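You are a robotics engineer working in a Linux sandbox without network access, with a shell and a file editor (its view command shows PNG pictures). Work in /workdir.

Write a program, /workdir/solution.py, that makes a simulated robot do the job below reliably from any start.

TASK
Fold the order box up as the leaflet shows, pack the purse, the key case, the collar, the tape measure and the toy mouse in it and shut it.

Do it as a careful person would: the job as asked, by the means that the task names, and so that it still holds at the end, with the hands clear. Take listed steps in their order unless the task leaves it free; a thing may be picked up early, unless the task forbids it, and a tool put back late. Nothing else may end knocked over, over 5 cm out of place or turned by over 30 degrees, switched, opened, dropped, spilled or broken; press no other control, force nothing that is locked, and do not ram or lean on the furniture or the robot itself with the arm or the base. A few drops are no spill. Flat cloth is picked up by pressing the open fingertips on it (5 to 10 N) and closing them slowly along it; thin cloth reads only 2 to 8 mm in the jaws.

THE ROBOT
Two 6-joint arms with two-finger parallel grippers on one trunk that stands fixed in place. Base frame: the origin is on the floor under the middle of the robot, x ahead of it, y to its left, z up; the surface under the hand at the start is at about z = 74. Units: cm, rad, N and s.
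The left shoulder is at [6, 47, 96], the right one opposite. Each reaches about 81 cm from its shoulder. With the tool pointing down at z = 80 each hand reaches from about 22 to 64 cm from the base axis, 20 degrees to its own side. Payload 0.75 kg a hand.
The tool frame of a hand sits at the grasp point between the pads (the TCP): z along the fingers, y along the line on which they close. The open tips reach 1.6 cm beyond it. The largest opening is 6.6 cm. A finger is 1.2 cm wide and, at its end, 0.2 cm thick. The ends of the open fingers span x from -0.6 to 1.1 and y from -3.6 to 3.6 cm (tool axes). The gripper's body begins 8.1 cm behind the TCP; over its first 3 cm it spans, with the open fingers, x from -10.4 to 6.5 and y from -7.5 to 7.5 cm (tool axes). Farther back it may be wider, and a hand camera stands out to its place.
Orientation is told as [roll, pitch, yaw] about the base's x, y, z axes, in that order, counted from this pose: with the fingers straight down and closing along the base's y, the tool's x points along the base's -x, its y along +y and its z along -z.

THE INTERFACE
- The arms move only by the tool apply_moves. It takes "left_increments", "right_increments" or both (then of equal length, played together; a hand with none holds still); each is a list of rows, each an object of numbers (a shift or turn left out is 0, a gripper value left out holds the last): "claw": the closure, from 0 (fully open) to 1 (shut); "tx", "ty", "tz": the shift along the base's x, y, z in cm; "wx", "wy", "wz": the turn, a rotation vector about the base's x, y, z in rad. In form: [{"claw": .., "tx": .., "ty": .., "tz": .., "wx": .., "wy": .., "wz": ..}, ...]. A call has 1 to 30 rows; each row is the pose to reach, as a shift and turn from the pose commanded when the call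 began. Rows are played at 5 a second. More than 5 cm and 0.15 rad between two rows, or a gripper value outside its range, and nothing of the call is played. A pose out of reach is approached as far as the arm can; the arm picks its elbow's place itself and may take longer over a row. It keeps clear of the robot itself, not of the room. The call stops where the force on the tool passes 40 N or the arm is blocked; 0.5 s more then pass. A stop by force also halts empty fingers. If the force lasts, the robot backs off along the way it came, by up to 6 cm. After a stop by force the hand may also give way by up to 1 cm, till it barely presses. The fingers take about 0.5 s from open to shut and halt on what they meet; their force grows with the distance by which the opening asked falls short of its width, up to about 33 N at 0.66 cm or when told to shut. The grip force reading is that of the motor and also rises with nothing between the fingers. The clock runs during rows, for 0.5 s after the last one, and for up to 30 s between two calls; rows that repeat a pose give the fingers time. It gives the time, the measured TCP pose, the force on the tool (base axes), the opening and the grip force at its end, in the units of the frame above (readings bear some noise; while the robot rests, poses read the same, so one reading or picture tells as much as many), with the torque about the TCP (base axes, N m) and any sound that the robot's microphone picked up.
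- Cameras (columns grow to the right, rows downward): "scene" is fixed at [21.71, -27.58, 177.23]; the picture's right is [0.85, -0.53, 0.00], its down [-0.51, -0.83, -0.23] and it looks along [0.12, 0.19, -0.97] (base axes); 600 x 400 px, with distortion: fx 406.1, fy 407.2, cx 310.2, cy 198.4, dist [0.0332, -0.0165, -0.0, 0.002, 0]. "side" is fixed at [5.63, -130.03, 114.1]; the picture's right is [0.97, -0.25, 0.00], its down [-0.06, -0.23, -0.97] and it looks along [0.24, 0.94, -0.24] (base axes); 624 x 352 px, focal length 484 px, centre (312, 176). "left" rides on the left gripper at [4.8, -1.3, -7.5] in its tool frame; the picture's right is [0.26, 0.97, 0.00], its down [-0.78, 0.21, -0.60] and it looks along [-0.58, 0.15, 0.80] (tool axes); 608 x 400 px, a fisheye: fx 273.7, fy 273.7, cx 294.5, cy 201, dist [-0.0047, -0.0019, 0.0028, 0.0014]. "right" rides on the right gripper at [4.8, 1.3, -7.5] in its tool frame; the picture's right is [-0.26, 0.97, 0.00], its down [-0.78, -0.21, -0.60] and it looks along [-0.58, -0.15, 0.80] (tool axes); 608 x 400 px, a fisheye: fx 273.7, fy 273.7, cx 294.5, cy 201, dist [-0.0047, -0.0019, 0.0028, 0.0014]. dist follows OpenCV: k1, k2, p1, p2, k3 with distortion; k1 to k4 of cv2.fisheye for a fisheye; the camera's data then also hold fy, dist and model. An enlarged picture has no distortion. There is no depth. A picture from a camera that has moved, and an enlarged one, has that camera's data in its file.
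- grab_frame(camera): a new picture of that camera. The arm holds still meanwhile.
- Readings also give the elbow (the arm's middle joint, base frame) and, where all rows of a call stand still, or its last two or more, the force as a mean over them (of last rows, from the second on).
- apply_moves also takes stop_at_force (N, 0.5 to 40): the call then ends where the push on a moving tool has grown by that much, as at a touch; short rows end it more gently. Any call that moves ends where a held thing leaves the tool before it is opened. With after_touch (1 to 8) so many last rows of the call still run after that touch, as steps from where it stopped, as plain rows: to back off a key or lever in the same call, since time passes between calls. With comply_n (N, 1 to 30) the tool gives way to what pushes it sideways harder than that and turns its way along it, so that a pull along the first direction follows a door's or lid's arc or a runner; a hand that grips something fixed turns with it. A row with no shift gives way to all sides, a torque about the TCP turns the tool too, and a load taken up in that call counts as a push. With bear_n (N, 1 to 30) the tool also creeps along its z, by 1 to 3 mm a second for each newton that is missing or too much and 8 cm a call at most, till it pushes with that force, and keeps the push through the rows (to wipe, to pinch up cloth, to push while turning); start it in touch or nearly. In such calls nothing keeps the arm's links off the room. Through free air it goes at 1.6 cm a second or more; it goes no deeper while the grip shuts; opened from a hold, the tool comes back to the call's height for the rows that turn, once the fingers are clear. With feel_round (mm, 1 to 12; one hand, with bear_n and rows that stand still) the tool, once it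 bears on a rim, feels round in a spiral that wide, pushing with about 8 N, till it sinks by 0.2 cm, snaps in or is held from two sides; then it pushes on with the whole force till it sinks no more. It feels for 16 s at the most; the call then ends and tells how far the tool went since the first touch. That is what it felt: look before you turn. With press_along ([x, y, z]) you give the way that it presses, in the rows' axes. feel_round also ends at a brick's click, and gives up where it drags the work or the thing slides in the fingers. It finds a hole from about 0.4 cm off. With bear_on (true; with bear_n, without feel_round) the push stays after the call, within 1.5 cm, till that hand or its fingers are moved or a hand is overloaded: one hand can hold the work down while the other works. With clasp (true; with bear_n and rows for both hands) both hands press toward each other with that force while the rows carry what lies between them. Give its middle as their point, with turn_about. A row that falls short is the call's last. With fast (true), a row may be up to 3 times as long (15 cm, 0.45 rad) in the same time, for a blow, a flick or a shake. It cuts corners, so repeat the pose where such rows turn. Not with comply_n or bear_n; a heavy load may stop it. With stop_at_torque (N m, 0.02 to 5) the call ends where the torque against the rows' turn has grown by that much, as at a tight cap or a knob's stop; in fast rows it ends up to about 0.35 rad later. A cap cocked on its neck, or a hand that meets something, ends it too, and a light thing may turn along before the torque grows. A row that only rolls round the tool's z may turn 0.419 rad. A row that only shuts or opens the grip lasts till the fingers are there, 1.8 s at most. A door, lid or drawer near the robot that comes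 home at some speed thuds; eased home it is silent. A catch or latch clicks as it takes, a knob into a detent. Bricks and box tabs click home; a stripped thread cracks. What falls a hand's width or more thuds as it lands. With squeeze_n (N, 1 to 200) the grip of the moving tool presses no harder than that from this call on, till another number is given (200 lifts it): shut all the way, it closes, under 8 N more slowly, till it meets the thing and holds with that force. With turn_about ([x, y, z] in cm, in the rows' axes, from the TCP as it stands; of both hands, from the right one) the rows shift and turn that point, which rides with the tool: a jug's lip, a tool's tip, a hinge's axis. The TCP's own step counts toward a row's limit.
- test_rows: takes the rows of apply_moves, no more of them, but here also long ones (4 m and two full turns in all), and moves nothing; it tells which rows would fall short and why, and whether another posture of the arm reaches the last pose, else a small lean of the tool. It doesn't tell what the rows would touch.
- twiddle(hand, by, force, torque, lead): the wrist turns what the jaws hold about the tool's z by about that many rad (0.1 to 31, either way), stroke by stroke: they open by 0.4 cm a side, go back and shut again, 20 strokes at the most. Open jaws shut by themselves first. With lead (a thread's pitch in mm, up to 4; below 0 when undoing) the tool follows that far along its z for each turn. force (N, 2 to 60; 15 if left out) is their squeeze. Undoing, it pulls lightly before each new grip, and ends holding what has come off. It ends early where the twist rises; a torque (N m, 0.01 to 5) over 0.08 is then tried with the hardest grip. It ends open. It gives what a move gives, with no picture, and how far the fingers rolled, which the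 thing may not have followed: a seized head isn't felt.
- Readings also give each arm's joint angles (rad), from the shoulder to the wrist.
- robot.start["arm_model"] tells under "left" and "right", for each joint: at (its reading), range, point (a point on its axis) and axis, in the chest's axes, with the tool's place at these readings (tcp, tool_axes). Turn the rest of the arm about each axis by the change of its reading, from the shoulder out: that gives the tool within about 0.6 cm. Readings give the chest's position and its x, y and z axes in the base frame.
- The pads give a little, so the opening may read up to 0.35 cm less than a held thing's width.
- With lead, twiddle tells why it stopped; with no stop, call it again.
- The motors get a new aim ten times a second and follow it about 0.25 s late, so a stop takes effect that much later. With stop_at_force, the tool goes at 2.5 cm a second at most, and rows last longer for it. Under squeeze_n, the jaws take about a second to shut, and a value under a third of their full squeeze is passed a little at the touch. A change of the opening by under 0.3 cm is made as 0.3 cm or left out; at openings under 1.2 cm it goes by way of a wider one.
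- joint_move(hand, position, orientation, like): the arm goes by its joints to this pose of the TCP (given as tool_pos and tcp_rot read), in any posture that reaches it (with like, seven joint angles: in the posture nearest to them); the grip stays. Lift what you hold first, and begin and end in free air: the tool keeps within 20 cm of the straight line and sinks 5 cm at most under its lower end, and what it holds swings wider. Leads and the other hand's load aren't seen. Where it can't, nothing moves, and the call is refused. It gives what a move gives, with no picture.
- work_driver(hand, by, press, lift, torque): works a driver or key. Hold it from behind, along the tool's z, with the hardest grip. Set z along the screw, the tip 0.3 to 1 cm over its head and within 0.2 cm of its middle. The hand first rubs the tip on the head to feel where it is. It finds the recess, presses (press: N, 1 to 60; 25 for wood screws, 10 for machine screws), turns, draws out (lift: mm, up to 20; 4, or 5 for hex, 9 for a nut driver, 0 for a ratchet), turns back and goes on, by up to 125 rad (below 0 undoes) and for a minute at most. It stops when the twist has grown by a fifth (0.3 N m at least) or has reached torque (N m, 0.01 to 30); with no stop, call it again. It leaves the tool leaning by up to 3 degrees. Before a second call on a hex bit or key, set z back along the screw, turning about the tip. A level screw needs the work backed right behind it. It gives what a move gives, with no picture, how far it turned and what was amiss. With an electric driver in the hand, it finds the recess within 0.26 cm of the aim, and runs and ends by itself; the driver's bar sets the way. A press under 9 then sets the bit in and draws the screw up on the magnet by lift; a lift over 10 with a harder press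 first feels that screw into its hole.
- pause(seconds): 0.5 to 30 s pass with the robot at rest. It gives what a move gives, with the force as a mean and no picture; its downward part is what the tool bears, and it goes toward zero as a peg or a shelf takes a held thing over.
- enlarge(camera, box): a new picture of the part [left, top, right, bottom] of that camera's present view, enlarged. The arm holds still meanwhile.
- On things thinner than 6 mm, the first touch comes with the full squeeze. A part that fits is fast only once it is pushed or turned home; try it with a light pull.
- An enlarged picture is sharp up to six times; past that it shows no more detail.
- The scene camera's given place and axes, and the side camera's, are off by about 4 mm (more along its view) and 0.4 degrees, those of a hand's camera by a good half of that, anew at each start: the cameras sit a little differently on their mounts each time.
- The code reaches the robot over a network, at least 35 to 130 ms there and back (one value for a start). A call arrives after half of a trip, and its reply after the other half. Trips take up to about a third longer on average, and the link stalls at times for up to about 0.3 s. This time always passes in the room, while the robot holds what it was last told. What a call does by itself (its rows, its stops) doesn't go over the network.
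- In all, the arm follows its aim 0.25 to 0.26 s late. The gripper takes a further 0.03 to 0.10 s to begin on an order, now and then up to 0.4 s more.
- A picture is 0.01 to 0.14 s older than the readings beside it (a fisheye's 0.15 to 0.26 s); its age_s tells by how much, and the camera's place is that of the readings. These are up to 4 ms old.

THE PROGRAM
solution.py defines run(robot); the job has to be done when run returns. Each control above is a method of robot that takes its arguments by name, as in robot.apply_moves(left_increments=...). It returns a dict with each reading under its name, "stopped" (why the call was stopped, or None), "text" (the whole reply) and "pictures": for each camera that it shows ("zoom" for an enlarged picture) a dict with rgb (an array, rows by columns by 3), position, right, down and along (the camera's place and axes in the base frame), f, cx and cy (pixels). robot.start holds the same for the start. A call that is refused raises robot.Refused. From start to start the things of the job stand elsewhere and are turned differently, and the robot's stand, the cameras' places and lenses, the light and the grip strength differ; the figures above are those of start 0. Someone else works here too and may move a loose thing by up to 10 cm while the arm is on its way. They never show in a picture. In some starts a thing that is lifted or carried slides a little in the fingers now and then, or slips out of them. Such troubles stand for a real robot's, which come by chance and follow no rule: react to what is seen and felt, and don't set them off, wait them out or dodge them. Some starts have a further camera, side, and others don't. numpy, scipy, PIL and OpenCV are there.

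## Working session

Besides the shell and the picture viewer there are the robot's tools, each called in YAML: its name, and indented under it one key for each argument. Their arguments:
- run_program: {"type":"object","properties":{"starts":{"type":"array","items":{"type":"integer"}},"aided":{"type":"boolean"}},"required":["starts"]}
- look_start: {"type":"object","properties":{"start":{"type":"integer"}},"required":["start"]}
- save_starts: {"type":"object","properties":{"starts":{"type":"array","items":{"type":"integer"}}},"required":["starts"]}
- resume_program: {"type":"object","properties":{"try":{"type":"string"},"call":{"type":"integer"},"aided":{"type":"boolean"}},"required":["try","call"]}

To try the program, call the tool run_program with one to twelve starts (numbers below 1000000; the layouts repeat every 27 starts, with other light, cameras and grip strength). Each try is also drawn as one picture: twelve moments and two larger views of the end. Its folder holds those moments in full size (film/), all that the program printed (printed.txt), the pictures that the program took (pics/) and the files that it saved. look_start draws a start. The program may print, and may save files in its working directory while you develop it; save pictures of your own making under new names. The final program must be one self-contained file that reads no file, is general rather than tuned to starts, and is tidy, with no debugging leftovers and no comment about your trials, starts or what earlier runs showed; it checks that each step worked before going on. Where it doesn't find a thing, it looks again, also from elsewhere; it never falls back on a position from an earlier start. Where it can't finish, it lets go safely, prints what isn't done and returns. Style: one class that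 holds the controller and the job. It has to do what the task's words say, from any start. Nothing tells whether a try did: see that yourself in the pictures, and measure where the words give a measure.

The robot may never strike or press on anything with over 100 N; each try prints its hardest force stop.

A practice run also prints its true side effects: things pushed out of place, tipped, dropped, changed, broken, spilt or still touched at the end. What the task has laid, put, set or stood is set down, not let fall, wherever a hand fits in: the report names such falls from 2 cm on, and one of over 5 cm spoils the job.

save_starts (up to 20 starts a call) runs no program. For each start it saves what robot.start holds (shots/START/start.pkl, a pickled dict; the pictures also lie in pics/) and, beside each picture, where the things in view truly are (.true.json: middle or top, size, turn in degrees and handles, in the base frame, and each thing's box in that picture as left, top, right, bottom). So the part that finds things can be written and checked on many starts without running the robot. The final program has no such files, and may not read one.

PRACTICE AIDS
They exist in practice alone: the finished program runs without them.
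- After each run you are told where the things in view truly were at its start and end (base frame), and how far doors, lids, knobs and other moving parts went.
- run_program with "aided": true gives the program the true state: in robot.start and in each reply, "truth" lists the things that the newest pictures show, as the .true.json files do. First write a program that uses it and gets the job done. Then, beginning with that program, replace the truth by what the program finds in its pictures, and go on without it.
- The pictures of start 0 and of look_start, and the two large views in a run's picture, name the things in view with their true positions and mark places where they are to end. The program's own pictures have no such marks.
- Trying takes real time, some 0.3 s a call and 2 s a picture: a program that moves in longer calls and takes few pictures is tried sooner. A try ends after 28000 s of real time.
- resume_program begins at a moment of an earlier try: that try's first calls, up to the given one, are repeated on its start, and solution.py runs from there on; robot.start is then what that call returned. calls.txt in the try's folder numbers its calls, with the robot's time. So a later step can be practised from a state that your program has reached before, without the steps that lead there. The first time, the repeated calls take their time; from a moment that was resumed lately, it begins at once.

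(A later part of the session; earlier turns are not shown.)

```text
truly, at the start (base frame, cm): order box middle [41.8, -13.6, 74.1], turned 172.0 degrees; purse middle [39.9, 24.5, 74.9], turned 84.0 degrees; order box inside top [41.8, -13.7, 74.2], turned 172.0 degrees; key case middle [36.7, 15.0, 74.9], turned -86.0 degrees; collar middle [45.4, 12.2, 74.8], turned 109.0 degrees; tape measure middle [69.5, 20.0, 74.8], turned 81.0 degrees; toy mouse middle [56.5, 14.2, 74.9], turned 86.0 degrees; order box right front ear middle [31.7, -0.9, 74.1], turned to -0.0 degrees (shut 90.0, open 0.0); order box right side middle [30.1, -12.0, 74.1], turned to 0.0 degrees (shut 90.0, open 0.0); order box front wall middle [43.4, -2.5, 74.1], turned to -0.0 degrees (shut 90.0, open 0.0); order box wall top middle [43.8, 0.4, 74.1], turned to -0.0 degrees (shut 90.0, open 0.0); order box inner wall middle [44.2, 3.2, 74.1], turned to -0.0 degrees (shut 90.0, open 0.0); brass paw type middle [33.8, 30.0, 75.1], turned -90.0 degrees; brass e type middle [41.8, 30.0, 75.1], turned -90.0 degrees; order box right back ear middle [28.6, -23.0, 74.1], turned to 0.0 degrees (shut 90.0, open 0.0); brass h type middle [33.8, 35.5, 75.1], turned -90.0 degrees
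truly, at the end (base frame, cm): order box middle [38.3, 5.5, 74.1], turned -179.0 degrees; purse middle [33.1, 2.2, 75.1], turned 91.0 degrees; order box inside top [38.4, 5.4, 74.2], turned -179.0 degrees; key case middle [42.7, 2.3, 75.1], turned 1.0 degrees; collar middle [33.4, 8.3, 75.0], turned 118.0 degrees; tape measure middle [42.5, 8.4, 75.0], turned 80.0 degrees; toy mouse middle [38.2, 5.3, 75.1], turned 89.0 degrees; oil bottle middle [27.3, -63.3, 77.9], turned -90.0 degrees; thumb nut middle [33.8, 44.0, 74.8], turned -90.0 degrees; end stop middle [33.8, 53.2, 74.7], turned -90.0 degrees; brass h type middle [33.8, 35.5, 75.1], turned -90.0 degrees; brass paw type middle [33.8, 30.0, 75.1], turned -90.0 degrees; dubbin tin middle [27.3, -70.5, 75.4], turned -90.0 degrees; type holder middle [47.8, 49.5, 76.0], turned -90.0 degrees; brass e type middle [41.8, 30.0, 75.1], turned -90.0 degrees; brass s type middle [49.8, 30.0, 75.1], turned -90.0 degrees
truly, parts that move: order box right front ear turns from 90 (shut) to 0 (open) degrees: -0 at the start, -25.8 to 156.4 on the way, 89.6 at the end; order box right side turns from 90 (shut) to 0 (open) degrees: 0 at the start, 0 to 148.3 on the way, 89.6 at the end; order box front wall turns from 90 (shut) to 0 (open) degrees: -0 at the start, -0.2 to 90.5 on the way, 89.5 at the end; order box wall top turns from 90 (shut) to 0 (open) degrees: -0 at the start, -0.1 to 101.3 on the way, 88.4 at the end; order box inner wall turns from 90 (shut) to 0 (open) degrees: -0 at the start, -0.1 to 105.6 on the way, 90.8 at the end; order box right back ear turns from 90 (shut) to 0 (open) degrees: 0 at the start, -25.8 to 153.7 on the way, 89.5 at the end; order box back wall turns from 90 (shut) to 0 (open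) degrees: -0 at the start, -0.2 to 90.5 on the way, 87.9 at the end; order box lid flap turns from 90 (shut) to 0 (open) degrees: 0 at the start, 0 to 116.2 on the way, 85.7 at the end
Trying again, as the toy mouse is not in the fingers.
The box is folded, packed and shut.

start 110: the program ran to its end; ended at 1322 s after 580 calls; force stops 0; side effects: none; picture: runs/100_start110/film.png
truly, at the start (base frame, cm): order box middle [31.0, -14.0, 74.1], turned 178.0 degrees; purse middle [32.9, 9.6, 74.9], turned 117.0 degrees; order box inside top [31.0, -14.1, 74.2], turned 178.0 degrees; key case middle [53.1, 6.6, 74.9], turned -153.0 degrees; collar middle [33.8, 1.6, 75.0], turned -94.0 degrees; tape measure middle [57.3, -8.4, 74.8], turned -54.0 degrees; toy mouse middle [24.0, 9.2, 74.9], turned -5.0 degrees; brass e type middle [36.8, 15.0, 75.1], turned -90.0 degrees; brass s type middle [44.8, 15.0, 75.1], turned -90.0 degrees; brass paw type middle [28.8, 15.0, 75.1], turned -90.0 degrees; brass h type middle [28.8, 20.5, 75.1], turned -90.0 degrees; order box inner wall middle [31.6, 3.0, 74.1], turned to 0.0 degrees (shut 90.0, open 0.0); order box wall top middle [31.5, 0.1, 74.1], turned to 0.0 degrees (shut 90.0, open 0.0); order box left front ear middle [43.2, -3.2, 74.1], turned to 0.0 degrees (shut 90.0, open 0.0); thumb nut middle [28.8, 29.0, 74.8], turned -90.0 degrees; order box front wall middle [31.4, -2.8, 74.1], turned to -0.0 degrees (shut 90.0, open 0.0)
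truly, at the end (base frame, cm): order box middle [38.6, 6.0, 74.1], turned -179.0 degrees; purse middle [33.7, 3.1, 75.1], turned -178.0 degrees; order box inside top [38.6, 5.9, 74.2], turned -179.0 degrees; key case middle [42.6, 3.0, 75.1], turned -179.0 degrees; collar middle [33.9, 9.1, 75.0], turned -83.0 degrees; tape measure middle [42.7, 8.9, 75.0], turned -31.0 degrees; end stop middle [28.8, 38.2, 74.7], turned -90.0 degrees; thumb nut middle [28.8, 29.0, 74.8], turned -90.0 degrees; type holder middle [42.8, 34.5, 76.0], turned -90.0 degrees; oil bottle middle [22.3, -78.3, 77.9], turned -90.0 degrees; brass h type middle [28.8, 20.5, 75.1], turned -90.0 degrees; brass paw type middle [28.8, 15.4, 75.1], turned -84.0 degrees; order box wall top middle [38.5, 14.3, 79.5], turned to 87.4 degrees (shut 90.0, open 0.0); order box front wall middle [38.5, 14.5, 76.8], turned to 89.5 degrees (shut 90.0, open 0.0); brass e type middle [36.8, 15.2, 75.1], turned -89.0 degrees; order box inner wall middle [38.5, 14.0, 76.9], turned to 91.8 degrees (shut 90.0, open 0.0)
truly, parts that move: order box inner wall turns from 90 (shut) to 0 (open) degrees: 0 at the start, -0.2 to 105.5 on the way, 91.8 at the end; order box wall top turns from 90 (shut) to 0 (open) degrees: 0 at the start, -0.2 to 98.9 on the way, 87.4 at the end; order box left front ear turns from 90 (shut) to 0 (open) degrees: 0 at the start, -31.6 to 152.4 on the way, 89.6 at the end; order box front wall turns from 90 (shut) to 0 (open) degrees: -0 at the start, -0.2 to 90.5 on the way, 89.5 at the end; order box lid flap turns from 90 (shut) to 0 (open) degrees: 0 at the start, 0 to 120.3 on the way, 86.1 at the end; order box lid turns from 90 (shut) to 0 (open) degrees: -0 at the start, -6.6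 to 93.8 on the way, 93.8 at the end; order box right lid wing turns from 90 (shut) to 0 (open) degrees: 0 at the start, 0 to 158.2 on the way, 92.4 at the end; order box left lid wing turns from 90 (shut) to 0 (open) degrees: 0 at the start, 0 to 167 on the way, 97.7 at the end
The box is folded, packed and shut.

start 112: the program ran to its end; ended at 1266 s after 555 calls; force stops 0; side effects: none; picture: runs/100_start112/film.png
truly, at the start (base frame, cm): order box middle [42.6, -7.2, 74.1], turned 177.0 degrees; purse middle [69.6, 16.9, 74.9], turned -94.0 degrees; order box inside top [42.6, -7.3, 74.2], turned 177.0 degrees; key case middle [57.1, 29.5, 74.9], turned 137.0 degrees; collar middle [30.9, 17.5, 74.8], turned 144.0 degrees; tape measure middle [48.4, 18.5, 74.8], turned -140.0 degrees; toy mouse middle [58.8, 14.4, 74.9], turned -17.0 degrees; order box right side middle [30.8, -6.6, 74.1], turned to 0.0 degrees (shut 90.0, open 0.0); order box right back ear middle [30.3, -17.7, 74.1], turned to 0.0 degrees (shut 90.0, open 0.0); brass e type middle [41.8, 30.0, 75.1], turned -90.0 degrees; order box right front ear middle [31.4, 4.5, 74.1], turned to -0.0 degrees (shut 90.0, open 0.0); brass h type middle [33.8, 35.5, 75.1], turned -90.0 degrees; brass s type middle [49.8, 30.0, 75.1], turned -90.0 degrees; brass paw type middle [33.8, 30.0, 75.1], turned -90.0 degrees; thumb nut middle [33.8, 44.0, 74.8], turned -90.0 degrees; order box back wall middle [42.0, -18.4, 74.1], turned to -0.0 degrees (shut 90.0, open 0.0)
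truly, at the end (base frame, cm): order box middle [38.7, 7.3, 74.1], turned -179.0 degrees; purse middle [33.3, 4.1, 75.1], turned -91.0 degrees; order box inside top [38.7, 7.1, 74.2], turned -179.0 degrees; key case middle [43.0, 5.2, 75.1], turned -179.0 degrees; collar middle [33.9, 10.7, 75.0], turned -138.0 degrees; tape measure middle [42.3, 10.6, 75.0], turned 176.0 degrees; toy mouse middle [38.2, 8.5, 75.1], turned -87.0 degrees; oil bottle middle [27.3, -63.3, 77.9], turned -90.0 degrees; thumb nut middle [33.8, 44.0, 74.8], turned -90.0 degrees; brass h type middle [33.8, 35.5, 75.1], turned -90.0 degrees; brass paw type middle [33.8, 30.0, 75.1], turned -90.0 degrees; dubbin tin middle [27.3, -70.5, 75.4], turned -90.0 degrees; type holder middle [47.8, 49.5, 76.0], turned -90.0 degrees; brass e type middle [41.8, 30.0, 75.1], turned -90.0 degrees; brass s type middle [49.8, 30.0, 75.1], turned -90.0 degrees; order box wall top middle [38.5, 15.5, 79.5], turned to 87.2 degrees (shut 90.0, open 0.0)
truly, parts that move: order box right side turns from 90 (shut) to 0 (open) degrees: 0 at the start, 0 to 151.1 on the way, 89.8 at the end; order box right back ear turns from 90 (shut) to 0 (open) degrees: 0 at the start, -32.1 to 153.3 on the way, 89.5 at the end; order box right front ear turns from 90 (shut) to 0 (open) degrees: -0 at the start, -32.2 to 155.2 on the way, 89.6 at the end; order box back wall turns from 90 (shut) to 0 (open) degrees: -0 at the start, -0.3 to 90.5 on the way, 87.9 at the end; order box lid flap turns from 90 (shut) to 0 (open) degrees: 0 at the start, 0 to 119.2 on the way, 85.9 at the end; order box front wall turns from 90 (shut) to 0 (open) degrees: -0 at the start, -0.2 to 90.5 on the way, 89.5 at the end; order box wall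 top turns from 90 (shut) to 0 (open) degrees: -0 at the start, -0.2 to 100.4 on the way, 87.2 at the end; order box inner wall turns from 90 (shut) to 0 (open) degrees: -0 at the start, -0.1 to 104.4 on the way, 92 at the end
The box is folded, packed and shut.

start 114: the program ran to its end; ended at 1157 s after 522 calls; force stops 0; side effects: none; picture: runs/100_start114/film.png
truly, at the start (base frame, cm): order box middle [42.3, -2.1, 74.1], turned 154.0 degrees; purse middle [38.2, 23.8, 74.9], turned -11.0 degrees; order box inside top [42.3, -2.2, 74.2], turned 154.0 degrees; key case middle [46.1, 27.0, 74.9], turned -85.0 degrees; collar middle [22.9, 27.3, 74.8], turned 101.0 degrees; tape measure middle [54.2, 28.5, 74.8], turned 172.0 degrees; toy mouse middle [54.2, 20.9, 74.9], turned -70.0 degrees; brass paw type middle [28.8, 35.0, 75.1], turned -90.0 degrees; brass e type middle [36.8, 35.0, 75.1], turned -90.0 degrees; order box right side middle [31.7, 3.1, 74.1], turned to -0.0 degrees (shut 90.0, open 0.0); brass h type middle [28.8, 40.5, 75.1], turned -90.0 degrees; order box right back ear middle [26.9, -6.8, 74.1], turned to 0.0 degrees (shut 90.0, open 0.0); order box back wall middle [37.4, -12.1, 74.1], turned to -0.0 degrees (shut 90.0, open 0.0); brass s type middle [44.8, 35.0, 75.1], turned -90.0 degrees; order box right front ear middle [36.7, 13.1, 74.1], turned to -0.0 degrees (shut 90.0, open 0.0); order box front wall middle [47.3, 7.9, 74.1], turned to -0.0 degrees (shut 90.0, open 0.0)
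truly, at the end (base frame, cm): order box middle [39.1, 5.3, 74.1], turned -178.0 degrees; order box inside top [39.1, 5.2, 74.2], turned -178.0 degrees; key case middle [43.2, 2.2, 75.1], turned 2.0 degrees; collar middle [34.5, 8.0, 75.0], turned 86.0 degrees; tape measure middle [43.0, 8.1, 75.0], turned -142.0 degrees; toy mouse middle [38.7, 5.7, 75.1], turned -92.0 degrees; oil bottle middle [22.3, -58.3, 77.9], turned -90.0 degrees; thumb nut middle [28.8, 49.0, 74.8], turned -90.0 degrees; brass h type middle [28.8, 40.5, 75.1], turned -90.0 degrees; brass paw type middle [28.8, 35.0, 75.1], turned -90.0 degrees; dubbin tin middle [22.3, -65.5, 75.4], turned -90.0 degrees; end stop middle [28.8, 58.2, 74.7], turned -90.0 degrees; brass e type middle [36.8, 35.0, 75.1], turned -90.0 degrees; type holder middle [42.8, 54.5, 76.0], turned -90.0 degrees; brass s type middle [44.8, 35.0, 75.1], turned -90.0 degrees; wooden care box middle [42.8, -70.5, 75.3], turned -90.0 degrees
truly, parts that move: order box right side turns from 90 (shut) to 0 (open) degrees: -0 at the start, -0 to 150.6 on the way, 89.8 at the end; order box right back ear turns from 90 (shut) to 0 (open) degrees: 0 at the start, -29.7 to 153.7 on the way, 89.5 at the end; order box back wall turns from 90 (shut) to 0 (open) degrees: -0 at the start, -0.2 to 90.5 on the way, 87.9 at the end; order box right front ear turns from 90 (shut) to 0 (open) degrees: -0 at the start, -29.7 to 153.9 on the way, 89.6 at the end; order box front wall turns from 90 (shut) to 0 (open) degrees: -0 at the start, -0.2 to 90.5 on the way, 89.5 at the end; order box wall top turns from 90 (shut) to 0 (open) degrees: -0 at the start, -0.3 to 100.3 on the way, 88.8 at the end; order box inner wall turns from 90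 (shut) to 0 (open) degrees: -0 at the start, -0.2 to 105.4 on the way, 90.5 at the end; order box left front ear turns from 90 (shut) to 0 (open) degrees: -0 at the start, -30.9 to 152.3 on the way, 89.6 at the end
Trying again, as the toy mouse is not in the fingers.
The box is folded, packed and shut.

start 119: the program ran to its end; ended at 1335 s after 618 calls; force stops 0; side effects: none; picture: runs/100_start119/film.png
truly, at the start (base frame, cm): order box middle [42.0, -13.2, 74.1], turned 174.0 degrees; purse middle [30.1, 19.1, 74.9], turned 159.0 degrees; order box inside top [41.9, -13.4, 74.2], turned 174.0 degrees; key case middle [60.1, 8.2, 74.9], turned 128.0 degrees; collar middle [39.5, 12.8, 74.8], turned -150.0 degrees; tape measure middle [29.3, 7.9, 74.8], turned -112.0 degrees; toy mouse middle [51.6, 15.4, 74.9], turned 7.0 degrees; brass paw type middle [28.8, 25.0, 75.1], turned -90.0 degrees; brass e type middle [36.8, 25.0, 75.1], turned -90.0 degrees; order box right front ear middle [31.5, -0.9, 74.1], turned to -0.0 degrees (shut 90.0, open 0.0); order box right side middle [30.2, -11.9, 74.1], turned to 0.0 degrees (shut 90.0, open 0.0); order box inner wall middle [43.8, 3.7, 74.1], turned to -0.0 degrees (shut 90.0, open 0.0); brass s type middle [44.8, 25.0, 75.1], turned -90.0 degrees; brass h type middle [28.8, 30.5, 75.1], turned -90.0 degrees; order box wall top middle [43.5, 0.8, 74.1], turned to -0.0 degrees (shut 90.0, open 0.0); order box front wall middle [43.2, -2.1, 74.1], turned to -0.0 degrees (shut 90.0, open 0.0)
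truly, at the end (base frame, cm): order box middle [37.5, 5.4, 74.1], turned -179.0 degrees; purse middle [32.4, 2.5, 75.1], turned -180.0 degrees; order box inside top [37.5, 5.3, 74.2], turned -179.0 degrees; key case middle [41.6, 2.3, 75.1], turned 180.0 degrees; collar middle [32.8, 8.2, 75.0], turned -152.0 degrees; tape measure middle [41.2, 8.6, 75.0], turned -103.0 degrees; toy mouse middle [37.1, 5.9, 75.1], turned 89.0 degrees; end stop middle [28.8, 48.2, 74.7], turned -90.0 degrees; thumb nut middle [28.8, 39.0, 74.8], turned -90.0 degrees; oil bottle middle [22.3, -68.3, 77.9], turned -90.0 degrees; brass h type middle [28.8, 30.5, 75.1], turned -90.0 degrees; type holder middle [42.8, 44.5, 76.0], turned -90.0 degrees; brass paw type middle [28.8, 25.0, 75.1], turned -90.0 degrees; dubbin tin middle [22.3, -75.5, 75.4], turned -90.0 degrees; brass e type middle [36.8, 25.0, 75.1], turned -90.0 degrees; brass s type middle [44.8, 25.0, 75.1], turned -90.0 degrees
truly, parts that move: order box right front ear turns from 90 (shut) to 0 (open) degrees: -0 at the start, -42.3 to 157.4 on the way, 89.6 at the end; order box right side turns from 90 (shut) to 0 (open) degrees: 0 at the start, 0 to 153.2 on the way, 89.9 at the end; order box inner wall turns from 90 (shut) to 0 (open) degrees: -0 at the start, -0.2 to 104.1 on the way, 91.8 at the end; order box wall top turns from 90 (shut) to 0 (open) degrees: -0 at the start, -0.2 to 100.8 on the way, 87.4 at the end; order box front wall turns from 90 (shut) to 0 (open) degrees: -0 at the start, -0.2 to 90.5 on the way, 89.5 at the end; order box lid flap turns from 90 (shut) to 0 (open) degrees: 0 at the start, 0 to 119.4 on the way, 85.6 at the end; order box right lid wing turns from 90 (shut) to 0 (open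) degrees: 0 at the start, 0 to 159.5 on the way, 92.9 at the end; order box left front ear turns from 90 (shut) to 0 (open) degrees: -0 at the start, -27.9 to 154 on the way, 89.6 at the end
Trying again, as the tape measure is not in the fingers.
The box is folded, packed and shut.

start 120: the program ran to its end; ended at 1222 s after 533 calls; force stops 0; side effects: none; picture: runs/100_start120/film.png
truly, at the start (base frame, cm): order box middle [48.0, -11.8, 74.1], turned -179.0 degrees; purse middle [40.2, 24.9, 74.9], turned -82.0 degrees; order box inside top [48.0, -11.9, 74.2], turned -179.0 degrees; key case middle [35.1, 13.6, 74.9], turned -164.0 degrees; collar middle [28.0, 18.8, 74.8], turned -5.0 degrees; tape measure middle [55.5, 25.9, 74.8], turned -87.0 degrees; toy mouse middle [48.6, 19.0, 74.9], turned 83.0 degrees; order box right front ear middle [36.0, -0.9, 74.1], turned to -0.0 degrees (shut 90.0, open 0.0); order box right side middle [36.2, -12.0, 74.1], turned to 0.0 degrees (shut 90.0, open 0.0); order box front wall middle [47.7, -0.6, 74.1], turned to -0.0 degrees (shut 90.0, open 0.0); order box wall top middle [47.7, 2.4, 74.1], turned to -0.0 degrees (shut 90.0, open 0.0); order box inner wall middle [47.6, 5.2, 74.1], turned to -0.0 degrees (shut 90.0, open 0.0); order box right back ear middle [36.5, -23.1, 74.1], turned to 0.0 degrees (shut 90.0, open 0.0); brass paw type middle [33.8, 30.0, 75.1], turned -90.0 degrees; brass e type middle [41.8, 30.0, 75.1], turned -90.0 degrees; order box back wall middle [48.2, -22.9, 74.1], turned to -0.0 degrees (shut 90.0, open 0.0)
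truly, at the end (base frame, cm): order box middle [39.1, 5.2, 74.1], turned -179.0 degrees; purse middle [33.7, 1.9, 75.1], turned -91.0 degrees; order box inside top [39.1, 5.1, 74.2], turned -179.0 degrees; key case middle [43.3, 2.2, 75.1], turned -179.0 degrees; collar middle [34.2, 8.0, 75.0], turned -4.0 degrees; tape measure middle [42.6, 8.3, 75.0], turned -87.0 degrees; toy mouse middle [38.4, 5.4, 75.1], turned 96.0 degrees; oil bottle middle [27.3, -63.3, 77.9], turned -90.0 degrees; thumb nut middle [33.8, 44.0, 74.8], turned -90.0 degrees; end stop middle [33.8, 53.2, 74.7], turned -90.0 degrees; brass h type middle [33.8, 35.5, 75.1], turned -90.0 degrees; brass paw type middle [33.8, 30.0, 75.1], turned -90.0 degrees; dubbin tin middle [27.3, -70.5, 75.4], turned -90.0 degrees; type holder middle [47.8, 49.5, 76.0], turned -90.0 degrees; brass e type middle [41.8, 30.0, 75.1], turned -90.0 degrees; brass s type middle [49.8, 30.0, 75.1], turned -90.0 degrees
truly, parts that move: order box right front ear turns from 90 (shut) to 0 (open) degrees: -0 at the start, -27.7 to 154 on the way, 89.6 at the end; order box right side turns from 90 (shut) to 0 (open) degrees: 0 at the start, 0 to 149.8 on the way, 89.8 at the end; order box front wall turns from 90 (shut) to 0 (open) degrees: -0 at the start, -0.2 to 90.5 on the way, 89.5 at the end; order box wall top turns from 90 (shut) to 0 (open) degrees: -0 at the start, -0.2 to 100.2 on the way, 88.5 at the end; order box inner wall turns from 90 (shut) to 0 (open) degrees: -0 at the start, -0.2 to 105.5 on the way, 90.8 at the end; order box right back ear turns from 90 (shut) to 0 (open) degrees: 0 at the start, -27.7 to 155.4 on the way, 89.5 at the end; order box back wall turns from 90 (shut) to 0 (open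) degrees: -0 at the start, -0.2 to 90.5 on the way, 87.9 at the end; order box right lid wing turns from 90 (shut) to 0 (open) degrees: 0 at the start, 0 to 161.7 on the way, 94.7 at the end
The box is folded, packed and shut.

start 122: the program ran to its end; ended at 1357 s after 627 calls; force stops 0; side effects: none; picture: runs/100_start122/film.png
truly, at the start (base frame, cm): order box middle [47.9, -17.3, 74.1], turned -174.0 degrees; purse middle [38.6, 17.5, 74.9], turned 159.0 degrees; order box inside top [47.9, -17.4, 74.2], turned -174.0 degrees; key case middle [45.6, 13.7, 74.9], turned 74.0 degrees; collar middle [31.6, 21.4, 74.8], turned -3.0 degrees; tape measure middle [59.8, 23.7, 74.8], turned -19.0 degrees; toy mouse middle [61.0, 13.0, 74.9], turned 70.0 degrees; brass paw type middle [38.8, 30.0, 75.1], turned -90.0 degrees; brass e type middle [46.8, 30.0, 75.1], turned -90.0 degrees; brass h type middle [38.8, 35.5, 75.1], turned -90.0 degrees; order box right front ear middle [35.0, -7.5, 74.1], turned to -0.0 degrees (shut 90.0, open 0.0); brass s type middle [54.8, 30.0, 75.1], turned -90.0 degrees; order box right side middle [36.2, -18.6, 74.1], turned to -0.0 degrees (shut 90.0, open 0.0); thumb nut middle [38.8, 44.0, 74.8], turned -90.0 degrees; order box inner wall middle [46.1, -0.4, 74.1], turned to -0.0 degrees (shut 90.0, open 0.0); order box front wall middle [46.7, -6.2, 74.1], turned to -0.0 degrees (shut 90.0, open 0.0)
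truly, at the end (base frame, cm): order box middle [31.3, -2.6, 74.1], turned -168.0 degrees; purse middle [27.1, -6.4, 75.1], turned -168.0 degrees; order box inside top [31.4, -2.7, 74.2], turned -168.0 degrees; key case middle [36.1, -4.6, 75.1], turned 12.0 degrees; collar middle [26.6, -0.7, 75.0], turned 12.0 degrees; tape measure middle [34.9, 1.1, 75.0], turned -8.0 degrees; toy mouse middle [31.1, -2.1, 75.1], turned 103.0 degrees; oil bottle middle [32.3, -63.3, 77.9], turned -90.0 degrees; thumb nut middle [38.8, 44.0, 74.8], turned -90.0 degrees; end stop middle [38.8, 53.2, 74.7], turned -90.0 degrees; brass h type middle [38.8, 35.5, 75.1], turned -90.0 degrees; dubbin tin middle [32.3, -70.5, 75.4], turned -90.0 degrees; brass paw type middle [38.8, 30.0, 75.1], turned -90.0 degrees; brass e type middle [46.8, 30.0, 75.1], turned -90.0 degrees; type holder middle [52.8, 49.5, 76.0], turned -90.0 degrees; brass s type middle [54.8, 30.0, 75.1], turned -90.0 degrees
truly, parts that move: order box right front ear turns from 90 (shut) to 0 (open) degrees: -0 at the start, -29.4 to 154 on the way, 89.6 at the end; order box right side turns from 90 (shut) to 0 (open) degrees: -0 at the start, -0 to 150.5 on the way, 89.8 at the end; order box inner wall turns from 90 (shut) to 0 (open) degrees: -0 at the start, -0.3 to 105.2 on the way, 91 at the end; order box front wall turns from 90 (shut) to 0 (open) degrees: -0 at the start, -0.2 to 90.5 on the way, 89.5 at the end; order box wall top turns from 90 (shut) to 0 (open) degrees: -0 at the start, -0.1 to 101.4 on the way, 88.2 at the end; order box right lid wing turns from 90 (shut) to 0 (open) degrees: 0 at the start, 0 to 159.7 on the way, 93.6 at the end; order box lid flap turns from 90 (shut) to 0 (open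) degrees: 0 at the start, 0 to 119.6 on the way, 85.7 at the end; order box left front ear turns from 90 (shut) to 0 (open) degrees: -0 at the start, -31 to 152.5 on the way, 89.6 at the end
The box is folded, packed and shut.

start 125: the program ran to its end; ended at 1010 s after 441 calls; force stops 0; side effects: none; picture: runs/100_start125/film.png
truly, at the start (base frame, cm): order box middle [36.7, -12.0, 74.1], turned 179.0 degrees; purse middle [52.9, 22.5, 74.9], turned -103.0 degrees; order box inside top [36.7, -12.1, 74.2], turned 179.0 degrees; key case middle [40.6, 23.7, 74.9], turned -102.0 degrees; collar middle [29.9, 16.7, 74.8], turned -131.0 degrees; tape measure middle [48.5, 12.8, 74.8], turned -75.0 degrees; toy mouse middle [57.5, 11.9, 74.9], turned 166.0 degrees; brass e type middle [41.8, 30.0, 75.1], turned -90.0 degrees; brass paw type middle [33.8, 30.0, 75.1], turned -90.0 degrees; brass s type middle [49.8, 30.0, 75.1], turned -90.0 degrees; brass h type middle [33.8, 35.5, 75.1], turned -90.0 degrees; order box front wall middle [37.0, -0.8, 74.1], turned to -0.0 degrees (shut 90.0, open 0.0); order box right side middle [24.9, -11.7, 74.1], turned to -0.0 degrees (shut 90.0, open 0.0); order box wall top middle [37.0, 2.1, 74.1], turned to -0.0 degrees (shut 90.0, open 0.0); order box right front ear middle [25.2, -0.6, 74.1], turned to -0.0 degrees (shut 90.0, open 0.0); order box back wall middle [36.4, -23.2, 74.1], turned to -0.0 degrees (shut 90.0, open 0.0)
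truly, at the end (base frame, cm): order box middle [41.1, -8.7, 74.1], turned 178.0 degrees; purse middle [52.9, 22.5, 74.9], turned -103.0 degrees; order box inside top [41.1, -8.8, 74.2], turned 178.0 degrees; key case middle [40.6, 23.7, 74.9], turned -102.0 degrees; collar middle [42.9, 12.9, 74.8], turned -109.0 degrees; tape measure middle [33.9, 19.6, 74.8], turned -64.0 degrees; toy mouse middle [57.5, 11.9, 74.9], turned 166.0 degrees; oil bottle middle [27.3, -63.3, 77.9], turned -90.0 degrees; thumb nut middle [33.8, 44.0, 74.8], turned -90.0 degrees; end stop middle [33.8, 53.2, 74.7], turned -90.0 degrees; brass h type middle [33.8, 35.5, 75.1], turned -90.0 degrees; brass paw type middle [33.8, 30.0, 75.1], turned -90.0 degrees; dubbin tin middle [27.3, -70.5, 75.4], turned -90.0 degrees; order box lid flap middle [40.0, -40.9, 74.7], turned to 14.5 degrees (shut 90.0, open 0.0); type holder middle [47.8, 49.5, 76.0], turned -90.0 degrees; brass e type middle [41.8, 30.0, 75.1], turned -90.0 degrees
truly, parts that move: order box front wall turns from 90 (shut) to 0 (open) degrees: -0 at the start, -0.2 to 0.3 on the way, 0.2 at the end; order box right side turns from 90 (shut) to 0 (open) degrees: -0 at the start, -0 to 149.8 on the way, 88.8 at the end; order box wall top turns from 90 (shut) to 0 (open) degrees: -0 at the start, -1.1 to 10.9 on the way, -0.3 at the end; order box right front ear turns from 90 (shut) to 0 (open) degrees: -0 at the start, -27.7 to 153 on the way, 86.9 at the end; order box back wall turns from 90 (shut) to 0 (open) degrees: -0 at the start, -0.2 to 0.3 on the way, 0 at the end; order box lid flap turns from 90 (shut) to 0 (open) degrees: 0 at the start, 0 to 37.4 on the way, 14.5 at the end; order box right lid wing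 turns from 90 (shut) to 0 (open) degrees: 0 at the start, 0 to 35.8 on the way, 13.9 at the end; order box lid turns from 90 (shut) to 0 (open) degrees: 0 at the start, -0.3 to 0.2 on the way, -0 at the end
Stopped, as the front wall does not lock. Still to do: lock the front wall, fold the wings and the flap, raise the back, pack the goods, shut the lid.

start 126: the program ran to its end; ended at 1314 s after 610 calls; force stops 0; side effects: none; picture: runs/100_start126/film.png
truly, at the start (base frame, cm): order box middle [37.7, -15.0, 74.1], turned -154.0 degrees; purse middle [31.1, 17.7, 74.9], turned 163.0 degrees; order box inside top [37.7, -15.1, 74.2], turned -154.0 degrees; key case middle [40.7, 11.8, 74.9], turned 55.0 degrees; collar middle [21.9, 24.6, 74.8], turned 128.0 degrees; tape measure middle [50.5, 14.4, 74.8], turned 176.0 degrees; toy mouse middle [64.3, 16.8, 74.9], turned -2.0 degrees; brass e type middle [36.8, 25.0, 75.1], turned -90.0 degrees; brass s type middle [44.8, 25.0, 75.1], turned -90.0 degrees; brass paw type middle [28.8, 25.0, 75.1], turned -90.0 degrees; brass h type middle [28.8, 30.5, 75.1], turned -90.0 degrees; order box front wall middle [32.9, -5.0, 74.1], turned to -0.0 degrees (shut 90.0, open 0.0); order box wall top middle [31.6, -2.3, 74.1], turned to -0.0 degrees (shut 90.0, open 0.0); order box inner wall middle [30.3, 0.3, 74.1], turned to -0.0 degrees (shut 90.0, open 0.0); order box left front ear middle [43.5, 0.1, 74.1], turned to -0.0 degrees (shut 90.0, open 0.0); order box right front ear middle [22.2, -10.1, 74.1], turned to -0.0 degrees (shut 90.0, open 0.0)
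truly, at the end (base frame, cm): order box middle [38.5, 5.7, 74.1], turned -178.0 degrees; purse middle [33.1, 2.5, 75.1], turned -179.0 degrees; order box inside top [38.5, 5.6, 74.2], turned -178.0 degrees; key case middle [42.5, 2.7, 75.1], turned 2.0 degrees; collar middle [33.8, 8.5, 75.0], turned 130.0 degrees; tape measure middle [42.2, 8.9, 75.0], turned -177.0 degrees; toy mouse middle [38.3, 5.8, 75.1], turned -89.0 degrees; end stop middle [28.8, 48.2, 74.7], turned -90.0 degrees; thumb nut middle [28.8, 39.0, 74.8], turned -90.0 degrees; oil bottle middle [22.3, -68.3, 77.9], turned -90.0 degrees; brass h type middle [28.8, 30.5, 75.1], turned -90.0 degrees; type holder middle [42.8, 44.5, 76.0], turned -90.0 degrees; brass paw type middle [28.8, 25.0, 75.1], turned -90.0 degrees; dubbin tin middle [22.3, -75.5, 75.4], turned -90.0 degrees; brass e type middle [36.8, 25.0, 75.1], turned -90.0 degrees; brass s type middle [44.8, 25.0, 75.1], turned -90.0 degrees
truly, parts that move: order box front wall turns from 90 (shut) to 0 (open) degrees: -0 at the start, -0.2 to 90.5 on the way, 89.5 at the end; order box wall top turns from 90 (shut) to 0 (open) degrees: -0 at the start, -0.2 to 100.9 on the way, 87.8 at the end; order box inner wall turns from 90 (shut) to 0 (open) degrees: -0 at the start, -0.3 to 106 on the way, 91.5 at the end; order box left front ear turns from 90 (shut) to 0 (open) degrees: -0 at the start, -30.1 to 155.6 on the way, 89.6 at the end; order box right front ear turns from 90 (shut) to 0 (open) degrees: -0 at the start, -37.3 to 155.4 on the way, 89.6 at the end; order box right lid wing turns from 90 (shut) to 0 (open) degrees: 0 at the start, 0 to 159.3 on the way, 92.8 at the end; order box right side turns from 90 (shut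) to 0 (open) degrees: -0 at the start, -0 to 152.1 on the way, 89.2 at the end; order box left side turns from 90 (shut) to 0 (open) degrees: -0 at the start, -0 to 150.7 on the way, 89.2 at the end
The box is folded, packed and shut.
```

```bash
cd /workdir; for r in runs/100_*; do echo -n "$r: "; ls $r/pics | grep -E "_right.png" | tr '\n' ' ' | sed 's/_right.png//g'; echo; done; ls runs/100_start125 runs/100_start125/pics | tr '\n' ' '; sed -n 100,175p runs/100_start125/calls.txt | cut -c1-200
```

```text
runs/100_start108: 000 028 031 033 036 039 041 276 345 390 400 409 419 492 501 511 528 536 
runs/100_start109: 000 028 031 033 036 038 041 271 329 372 382 391 401 474 484 492 509 517 
runs/100_start110: 000 028 031 033 036 039 041 146 294 326 370 380 390 400 472 481 490 506 515 
runs/100_start112: 000 028 031 033 036 039 041 271 304 341 351 360 370 443 453 462 479 488 
runs/100_start114: 000 029 031 034 036 039 041 224 251 296 307 317 326 399 409 417 434 443 
runs/100_start116: 000 028 031 033 036 039 041 237 294 363 389 433 443 453 463 534 544 553 570 578 
runs/100_start117: 000 028 031 033 036 039 041 104 199 286 319 365 375 384 394 
runs/100_start119: 000 028 031 033 036 038 041 286 343 388 398 408 418 498 507 517 534 542 
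runs/100_start120: 000 028 031 033 036 039 041 249 274 318 328 337 347 421 430 439 456 464 
runs/100_start122: 000 028 031 033 036 039 041 264 331 399 409 418 428 502 511 521 538 546 
runs/100_start125: 000 028 031 033 036 038 041 241 275 320 330 339 349 
runs/100_start126: 000 028 031 033 036 039 041 266 325 401 411 420 430 502 511 519 536 545 
runs/100_start125: calls.txt film film.png pics printed.txt solution.py  runs/100_start125/pics: 000_left.json 000_left.png 000_right.json 000_right.png 000_scene.json 000_scene.png 000_side.json 000_side.png 005_scene.json 005_scene.png 006_zoom.json 006_zoom.png 009_left.json 009_left.png 011_left.json 011_left.png 014_left.json 014_left.png 016_left.json 016_left.png 019_left.json 019_left.png 021_left.json 021_left.png 024_zoom.json 024_zoom.png 025_scene.json 025_scene.png 026_zoom.json 026_zoom.png 028_right.json 028_right.png 031_right.json 031_right.png 033_right.json 033_right.png 036_right.json 036_right.png 038_right.json 038_right.png 041_right.json 041_right.png 044_zoom.json 044_zoom.png 082_zoom.json 082_zoom.png 083_scene.json 083_scene.png 084_zoom.json 084_zoom.png 085_zoom.json 085_zoom.png 086_zoom.json 086_zoom.png 087_zoom.json 087_zoom.png 089_left.json 089_left.png 103_zoom.json 103_zoom.png 104_zoom.json 104_zoom.png 106_left.json 106_left.png 119_zoom.json 119_zoom.png 120_zoom.json 120_zoom.png 121_zoom.json 121_zoom.png 131_zoom.json 131_zoom.png 156_zoom.json 156_zoom.png 166_zoom.json 166_zoom.png 188_zoom.json 188_zoom.png 209_zoom.json 209_zoom.png 218_zoom.json 218_zoom.png 241_right.json 241_right.png 243_zoom.json 243_zoom.png 252_zoom.json 252_zoom.png 275_right.json 275_right.png 277_zoom.json 277_zoom.png 286_zoom.json 286_zoom.png 308_zoom.json 308_zoom.png 320_right.json 320_right.png 322_zoom.json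 322_zoom.png 330_right.json 330_right.png 332_zoom.json 332_zoom.png 339_right.json 339_right.png 342_zoom.json 342_zoom.png 349_right.json 349_right.png 351_zoom.json 351_zoom.png 364_left.json 364_left.png 366_zoom.json 366_zoom.png 374_left.json 374_left.png 376_zoom.json 376_zoom.png 397_left.json 397_left.png 399_zoom.json 399_zoom.png 421_left.json 421_left.png 423_zoom.json 423_zoom.png 444_left.json 444_left.png 446_zoom.json 446_zoom.png 467_left.json 467_left.png 469_zoom.json 469_zoom.png 490_left.json 490_left.png 492_zoom.json 492_zoom.png 100 184.2 s apply_moves
101 185.4 s apply_moves
102 186.2 s apply_moves
103 188.6 s apply_moves
104 190.8 s apply_moves
105 195.5 s apply_moves
106 195.6 s enlarge
107 201.0 s apply_moves
108 202.0 s apply_moves
109 203.8 s apply_moves
110 205.1 s apply_moves
111 206.3 s apply_moves
112 207.3 s apply_moves
113 208.1 s apply_moves
114 208.9 s apply_moves
115 209.7 s apply_moves
116 210.5 s apply_moves
117 216.1 s apply_moves
118 217.1 s apply_moves
119 218.7 s apply_moves
120 219.7 s apply_moves
121 225.2 s apply_moves
122 227.0 s apply_moves
123 229.5 s apply_moves
124 233.1 s apply_moves
125 236.3 s apply_moves
126 237.1 s apply_moves
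127 240.9 s apply_moves
128 241.0 s enlarge
129 246.2 s apply_moves
130 247.6 s apply_moves
131 248.8 s apply_moves
132 249.6 s apply_moves
133 253.4 s apply_moves
134 255.7 s apply_moves
135 260.5 s apply_moves
136 260.6 s enlarge
137 264.6 s apply_moves
138 265.8 s apply_moves
139 267.4 s apply_moves
140 268.6 s apply_moves
141 270.0 s apply_moves
142 271.0 s apply_moves
143 271.8 s apply_moves
144 272.6 s apply_moves
145 273.9 s apply_moves
146 274.9 s apply_moves
147 276.5 s apply_moves
148 277.5 s apply_moves
149 281.9 s apply_moves
150 283.5 s apply_moves
151 285.4 s apply_moves
152 289.0 s apply_moves
153 292.2 s apply_moves
154 293.0 s apply_moves
155 297.0 s apply_moves
156 297.1 s enlarge
157 300.9 s apply_moves
158 302.1 s apply_moves
159 303.7 s apply_moves
160 305.1 s apply_moves
161 306.5 s apply_moves
162 307.7 s apply_moves
163 308.5 s apply_moves
164 314.1 s apply_moves
165 315.1 s apply_moves
166 316.6 s apply_moves
167 317.6 s apply_moves
168 323.2 s apply_moves
169 324.8 s apply_moves
170 326.8 s apply_moves
171 330.4 s apply_moves
172 333.6 s apply_moves
173 334.4 s apply_moves
174 338.4 s apply_moves
175 338.5 s enlarge
```

```bash
cd /workdir; python3 dev/mont.py runs/100_start125 3 0.8 pics/131_zoom.png pics/156_zoom.png pics/376_zoom.png pics/374_left.png pics/397_left.png pics/399_zoom.png
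```

```text
runs/100_start125 6
```

View /workdir/dev/v.png

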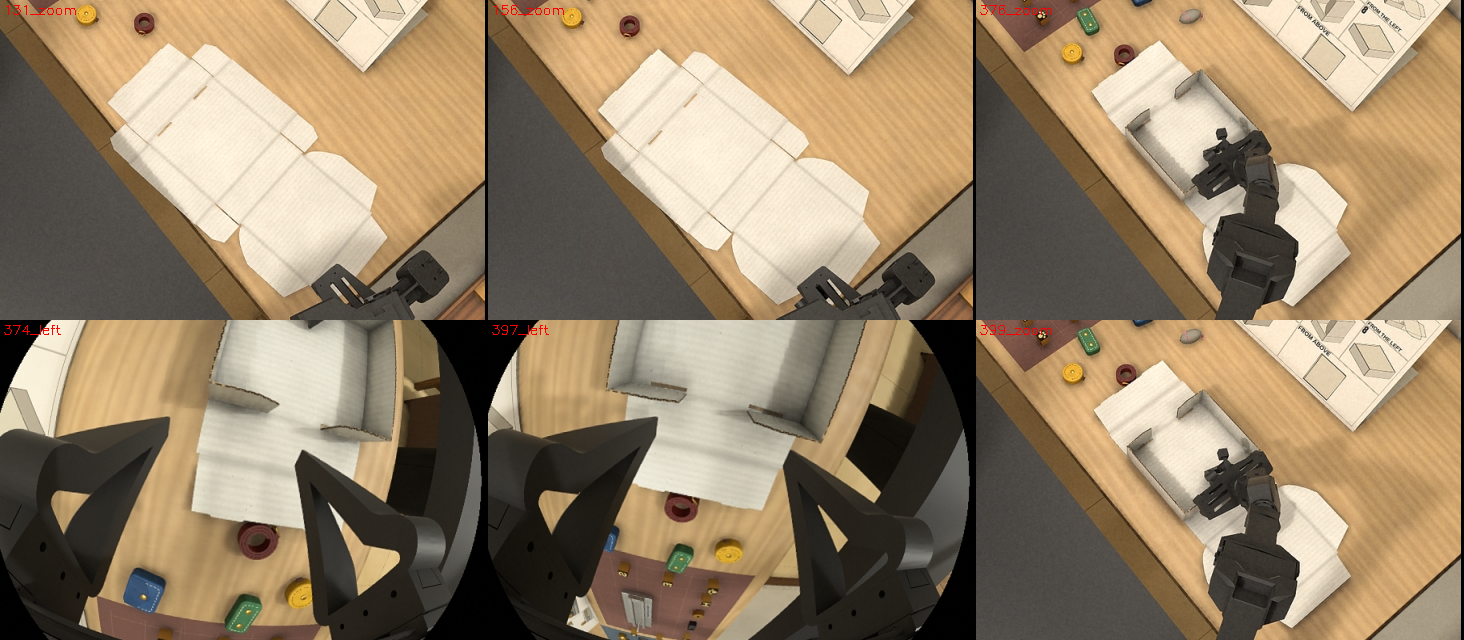

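```bash
cd /workdir; python3 dev/mont.py runs/100_start125 4 0.6 pics/083_scene.png pics/087_zoom.png pics/089_left.png pics/103_zoom.png pics/104_zoom.png pics/106_left.png pics/119_zoom.png pics/120_zoom.png pics/121_zoom.png pics/131_zoom.png pics/156_zoom.png pics/166_zoom.png
```

```text
runs/100_start125 12
```

View /workdir/dev/v.png

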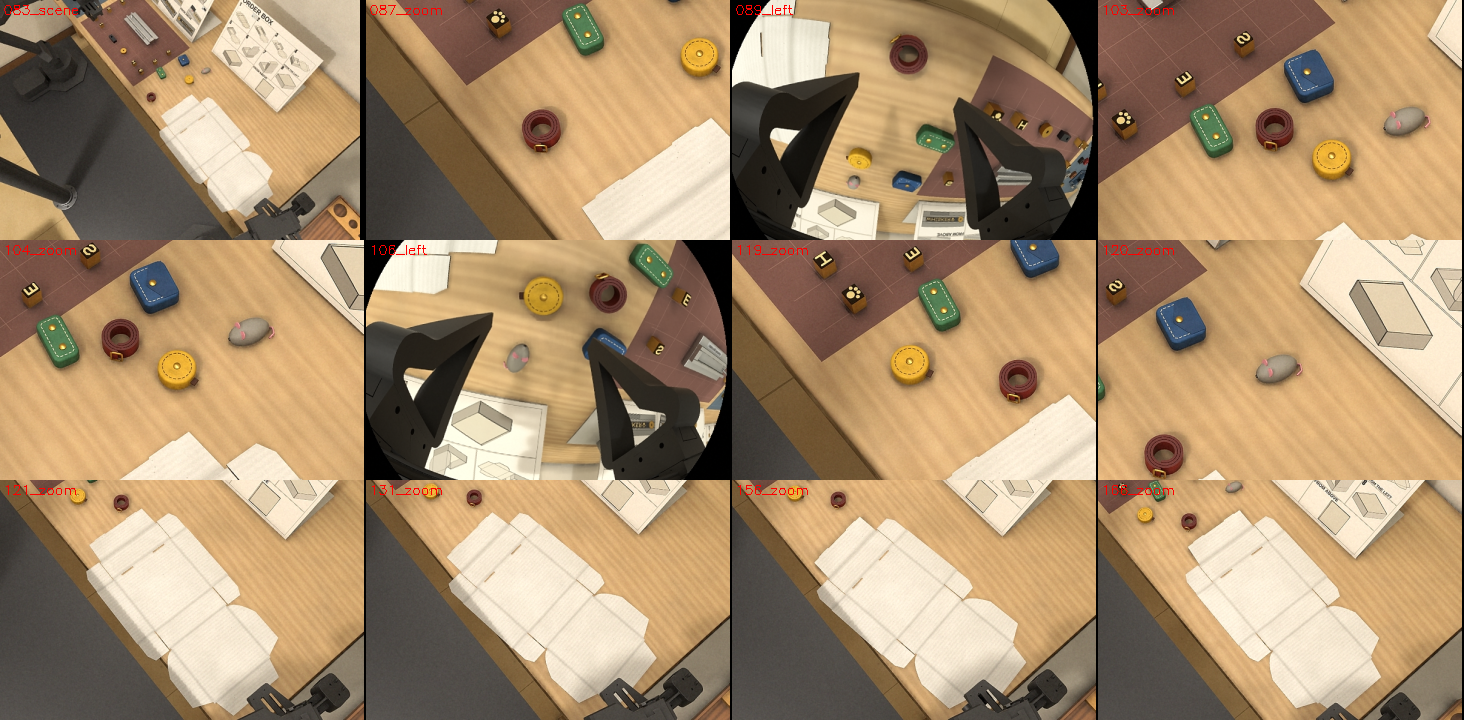

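```bash
cd /workdir; ls runs/100_start117/pics/*.png | xargs -n1 basename | tr '\n' ' ' | sed 's/.png//g'; python3 dev/mont.py runs/100_start117 3 0.8 pics/199_right.png pics/201_zoom.png pics/286_right.png pics/2[23]?_zoom.png pics/42?_*.png | tail -1
```

```text
000_left 000_right 000_scene 000_side 005_scene 006_zoom 009_left 011_left 014_left 016_left 019_left 021_left 024_zoom 025_scene 026_zoom 028_right 031_right 033_right 036_right 039_right 041_right 044_zoom 077_zoom 079_scene 080_zoom 081_zoom 082_zoom 083_zoom 084_zoom 087_left 100_zoom 101_zoom 104_right 117_zoom 119_left 132_zoom 133_zoom 143_zoom 169_zoom 178_zoom 199_right 201_zoom 210_zoom 232_zoom 254_zoom 263_zoom 286_right 288_zoom 297_zoom 319_right 321_zoom 330_zoom 352_zoom 365_right 367_zoom 375_right 377_zoom 384_right 386_zoom 394_right 396_zoom 409_left 411_zoom 419_left 421_zoom 442_left 444_zoom 454_zoom 455_zoom 456_scene 457_zoom 470_zoom 471_zoom 485_zoom 486_zoom 499_zoom 500_zoom runs/100_start117 5
```

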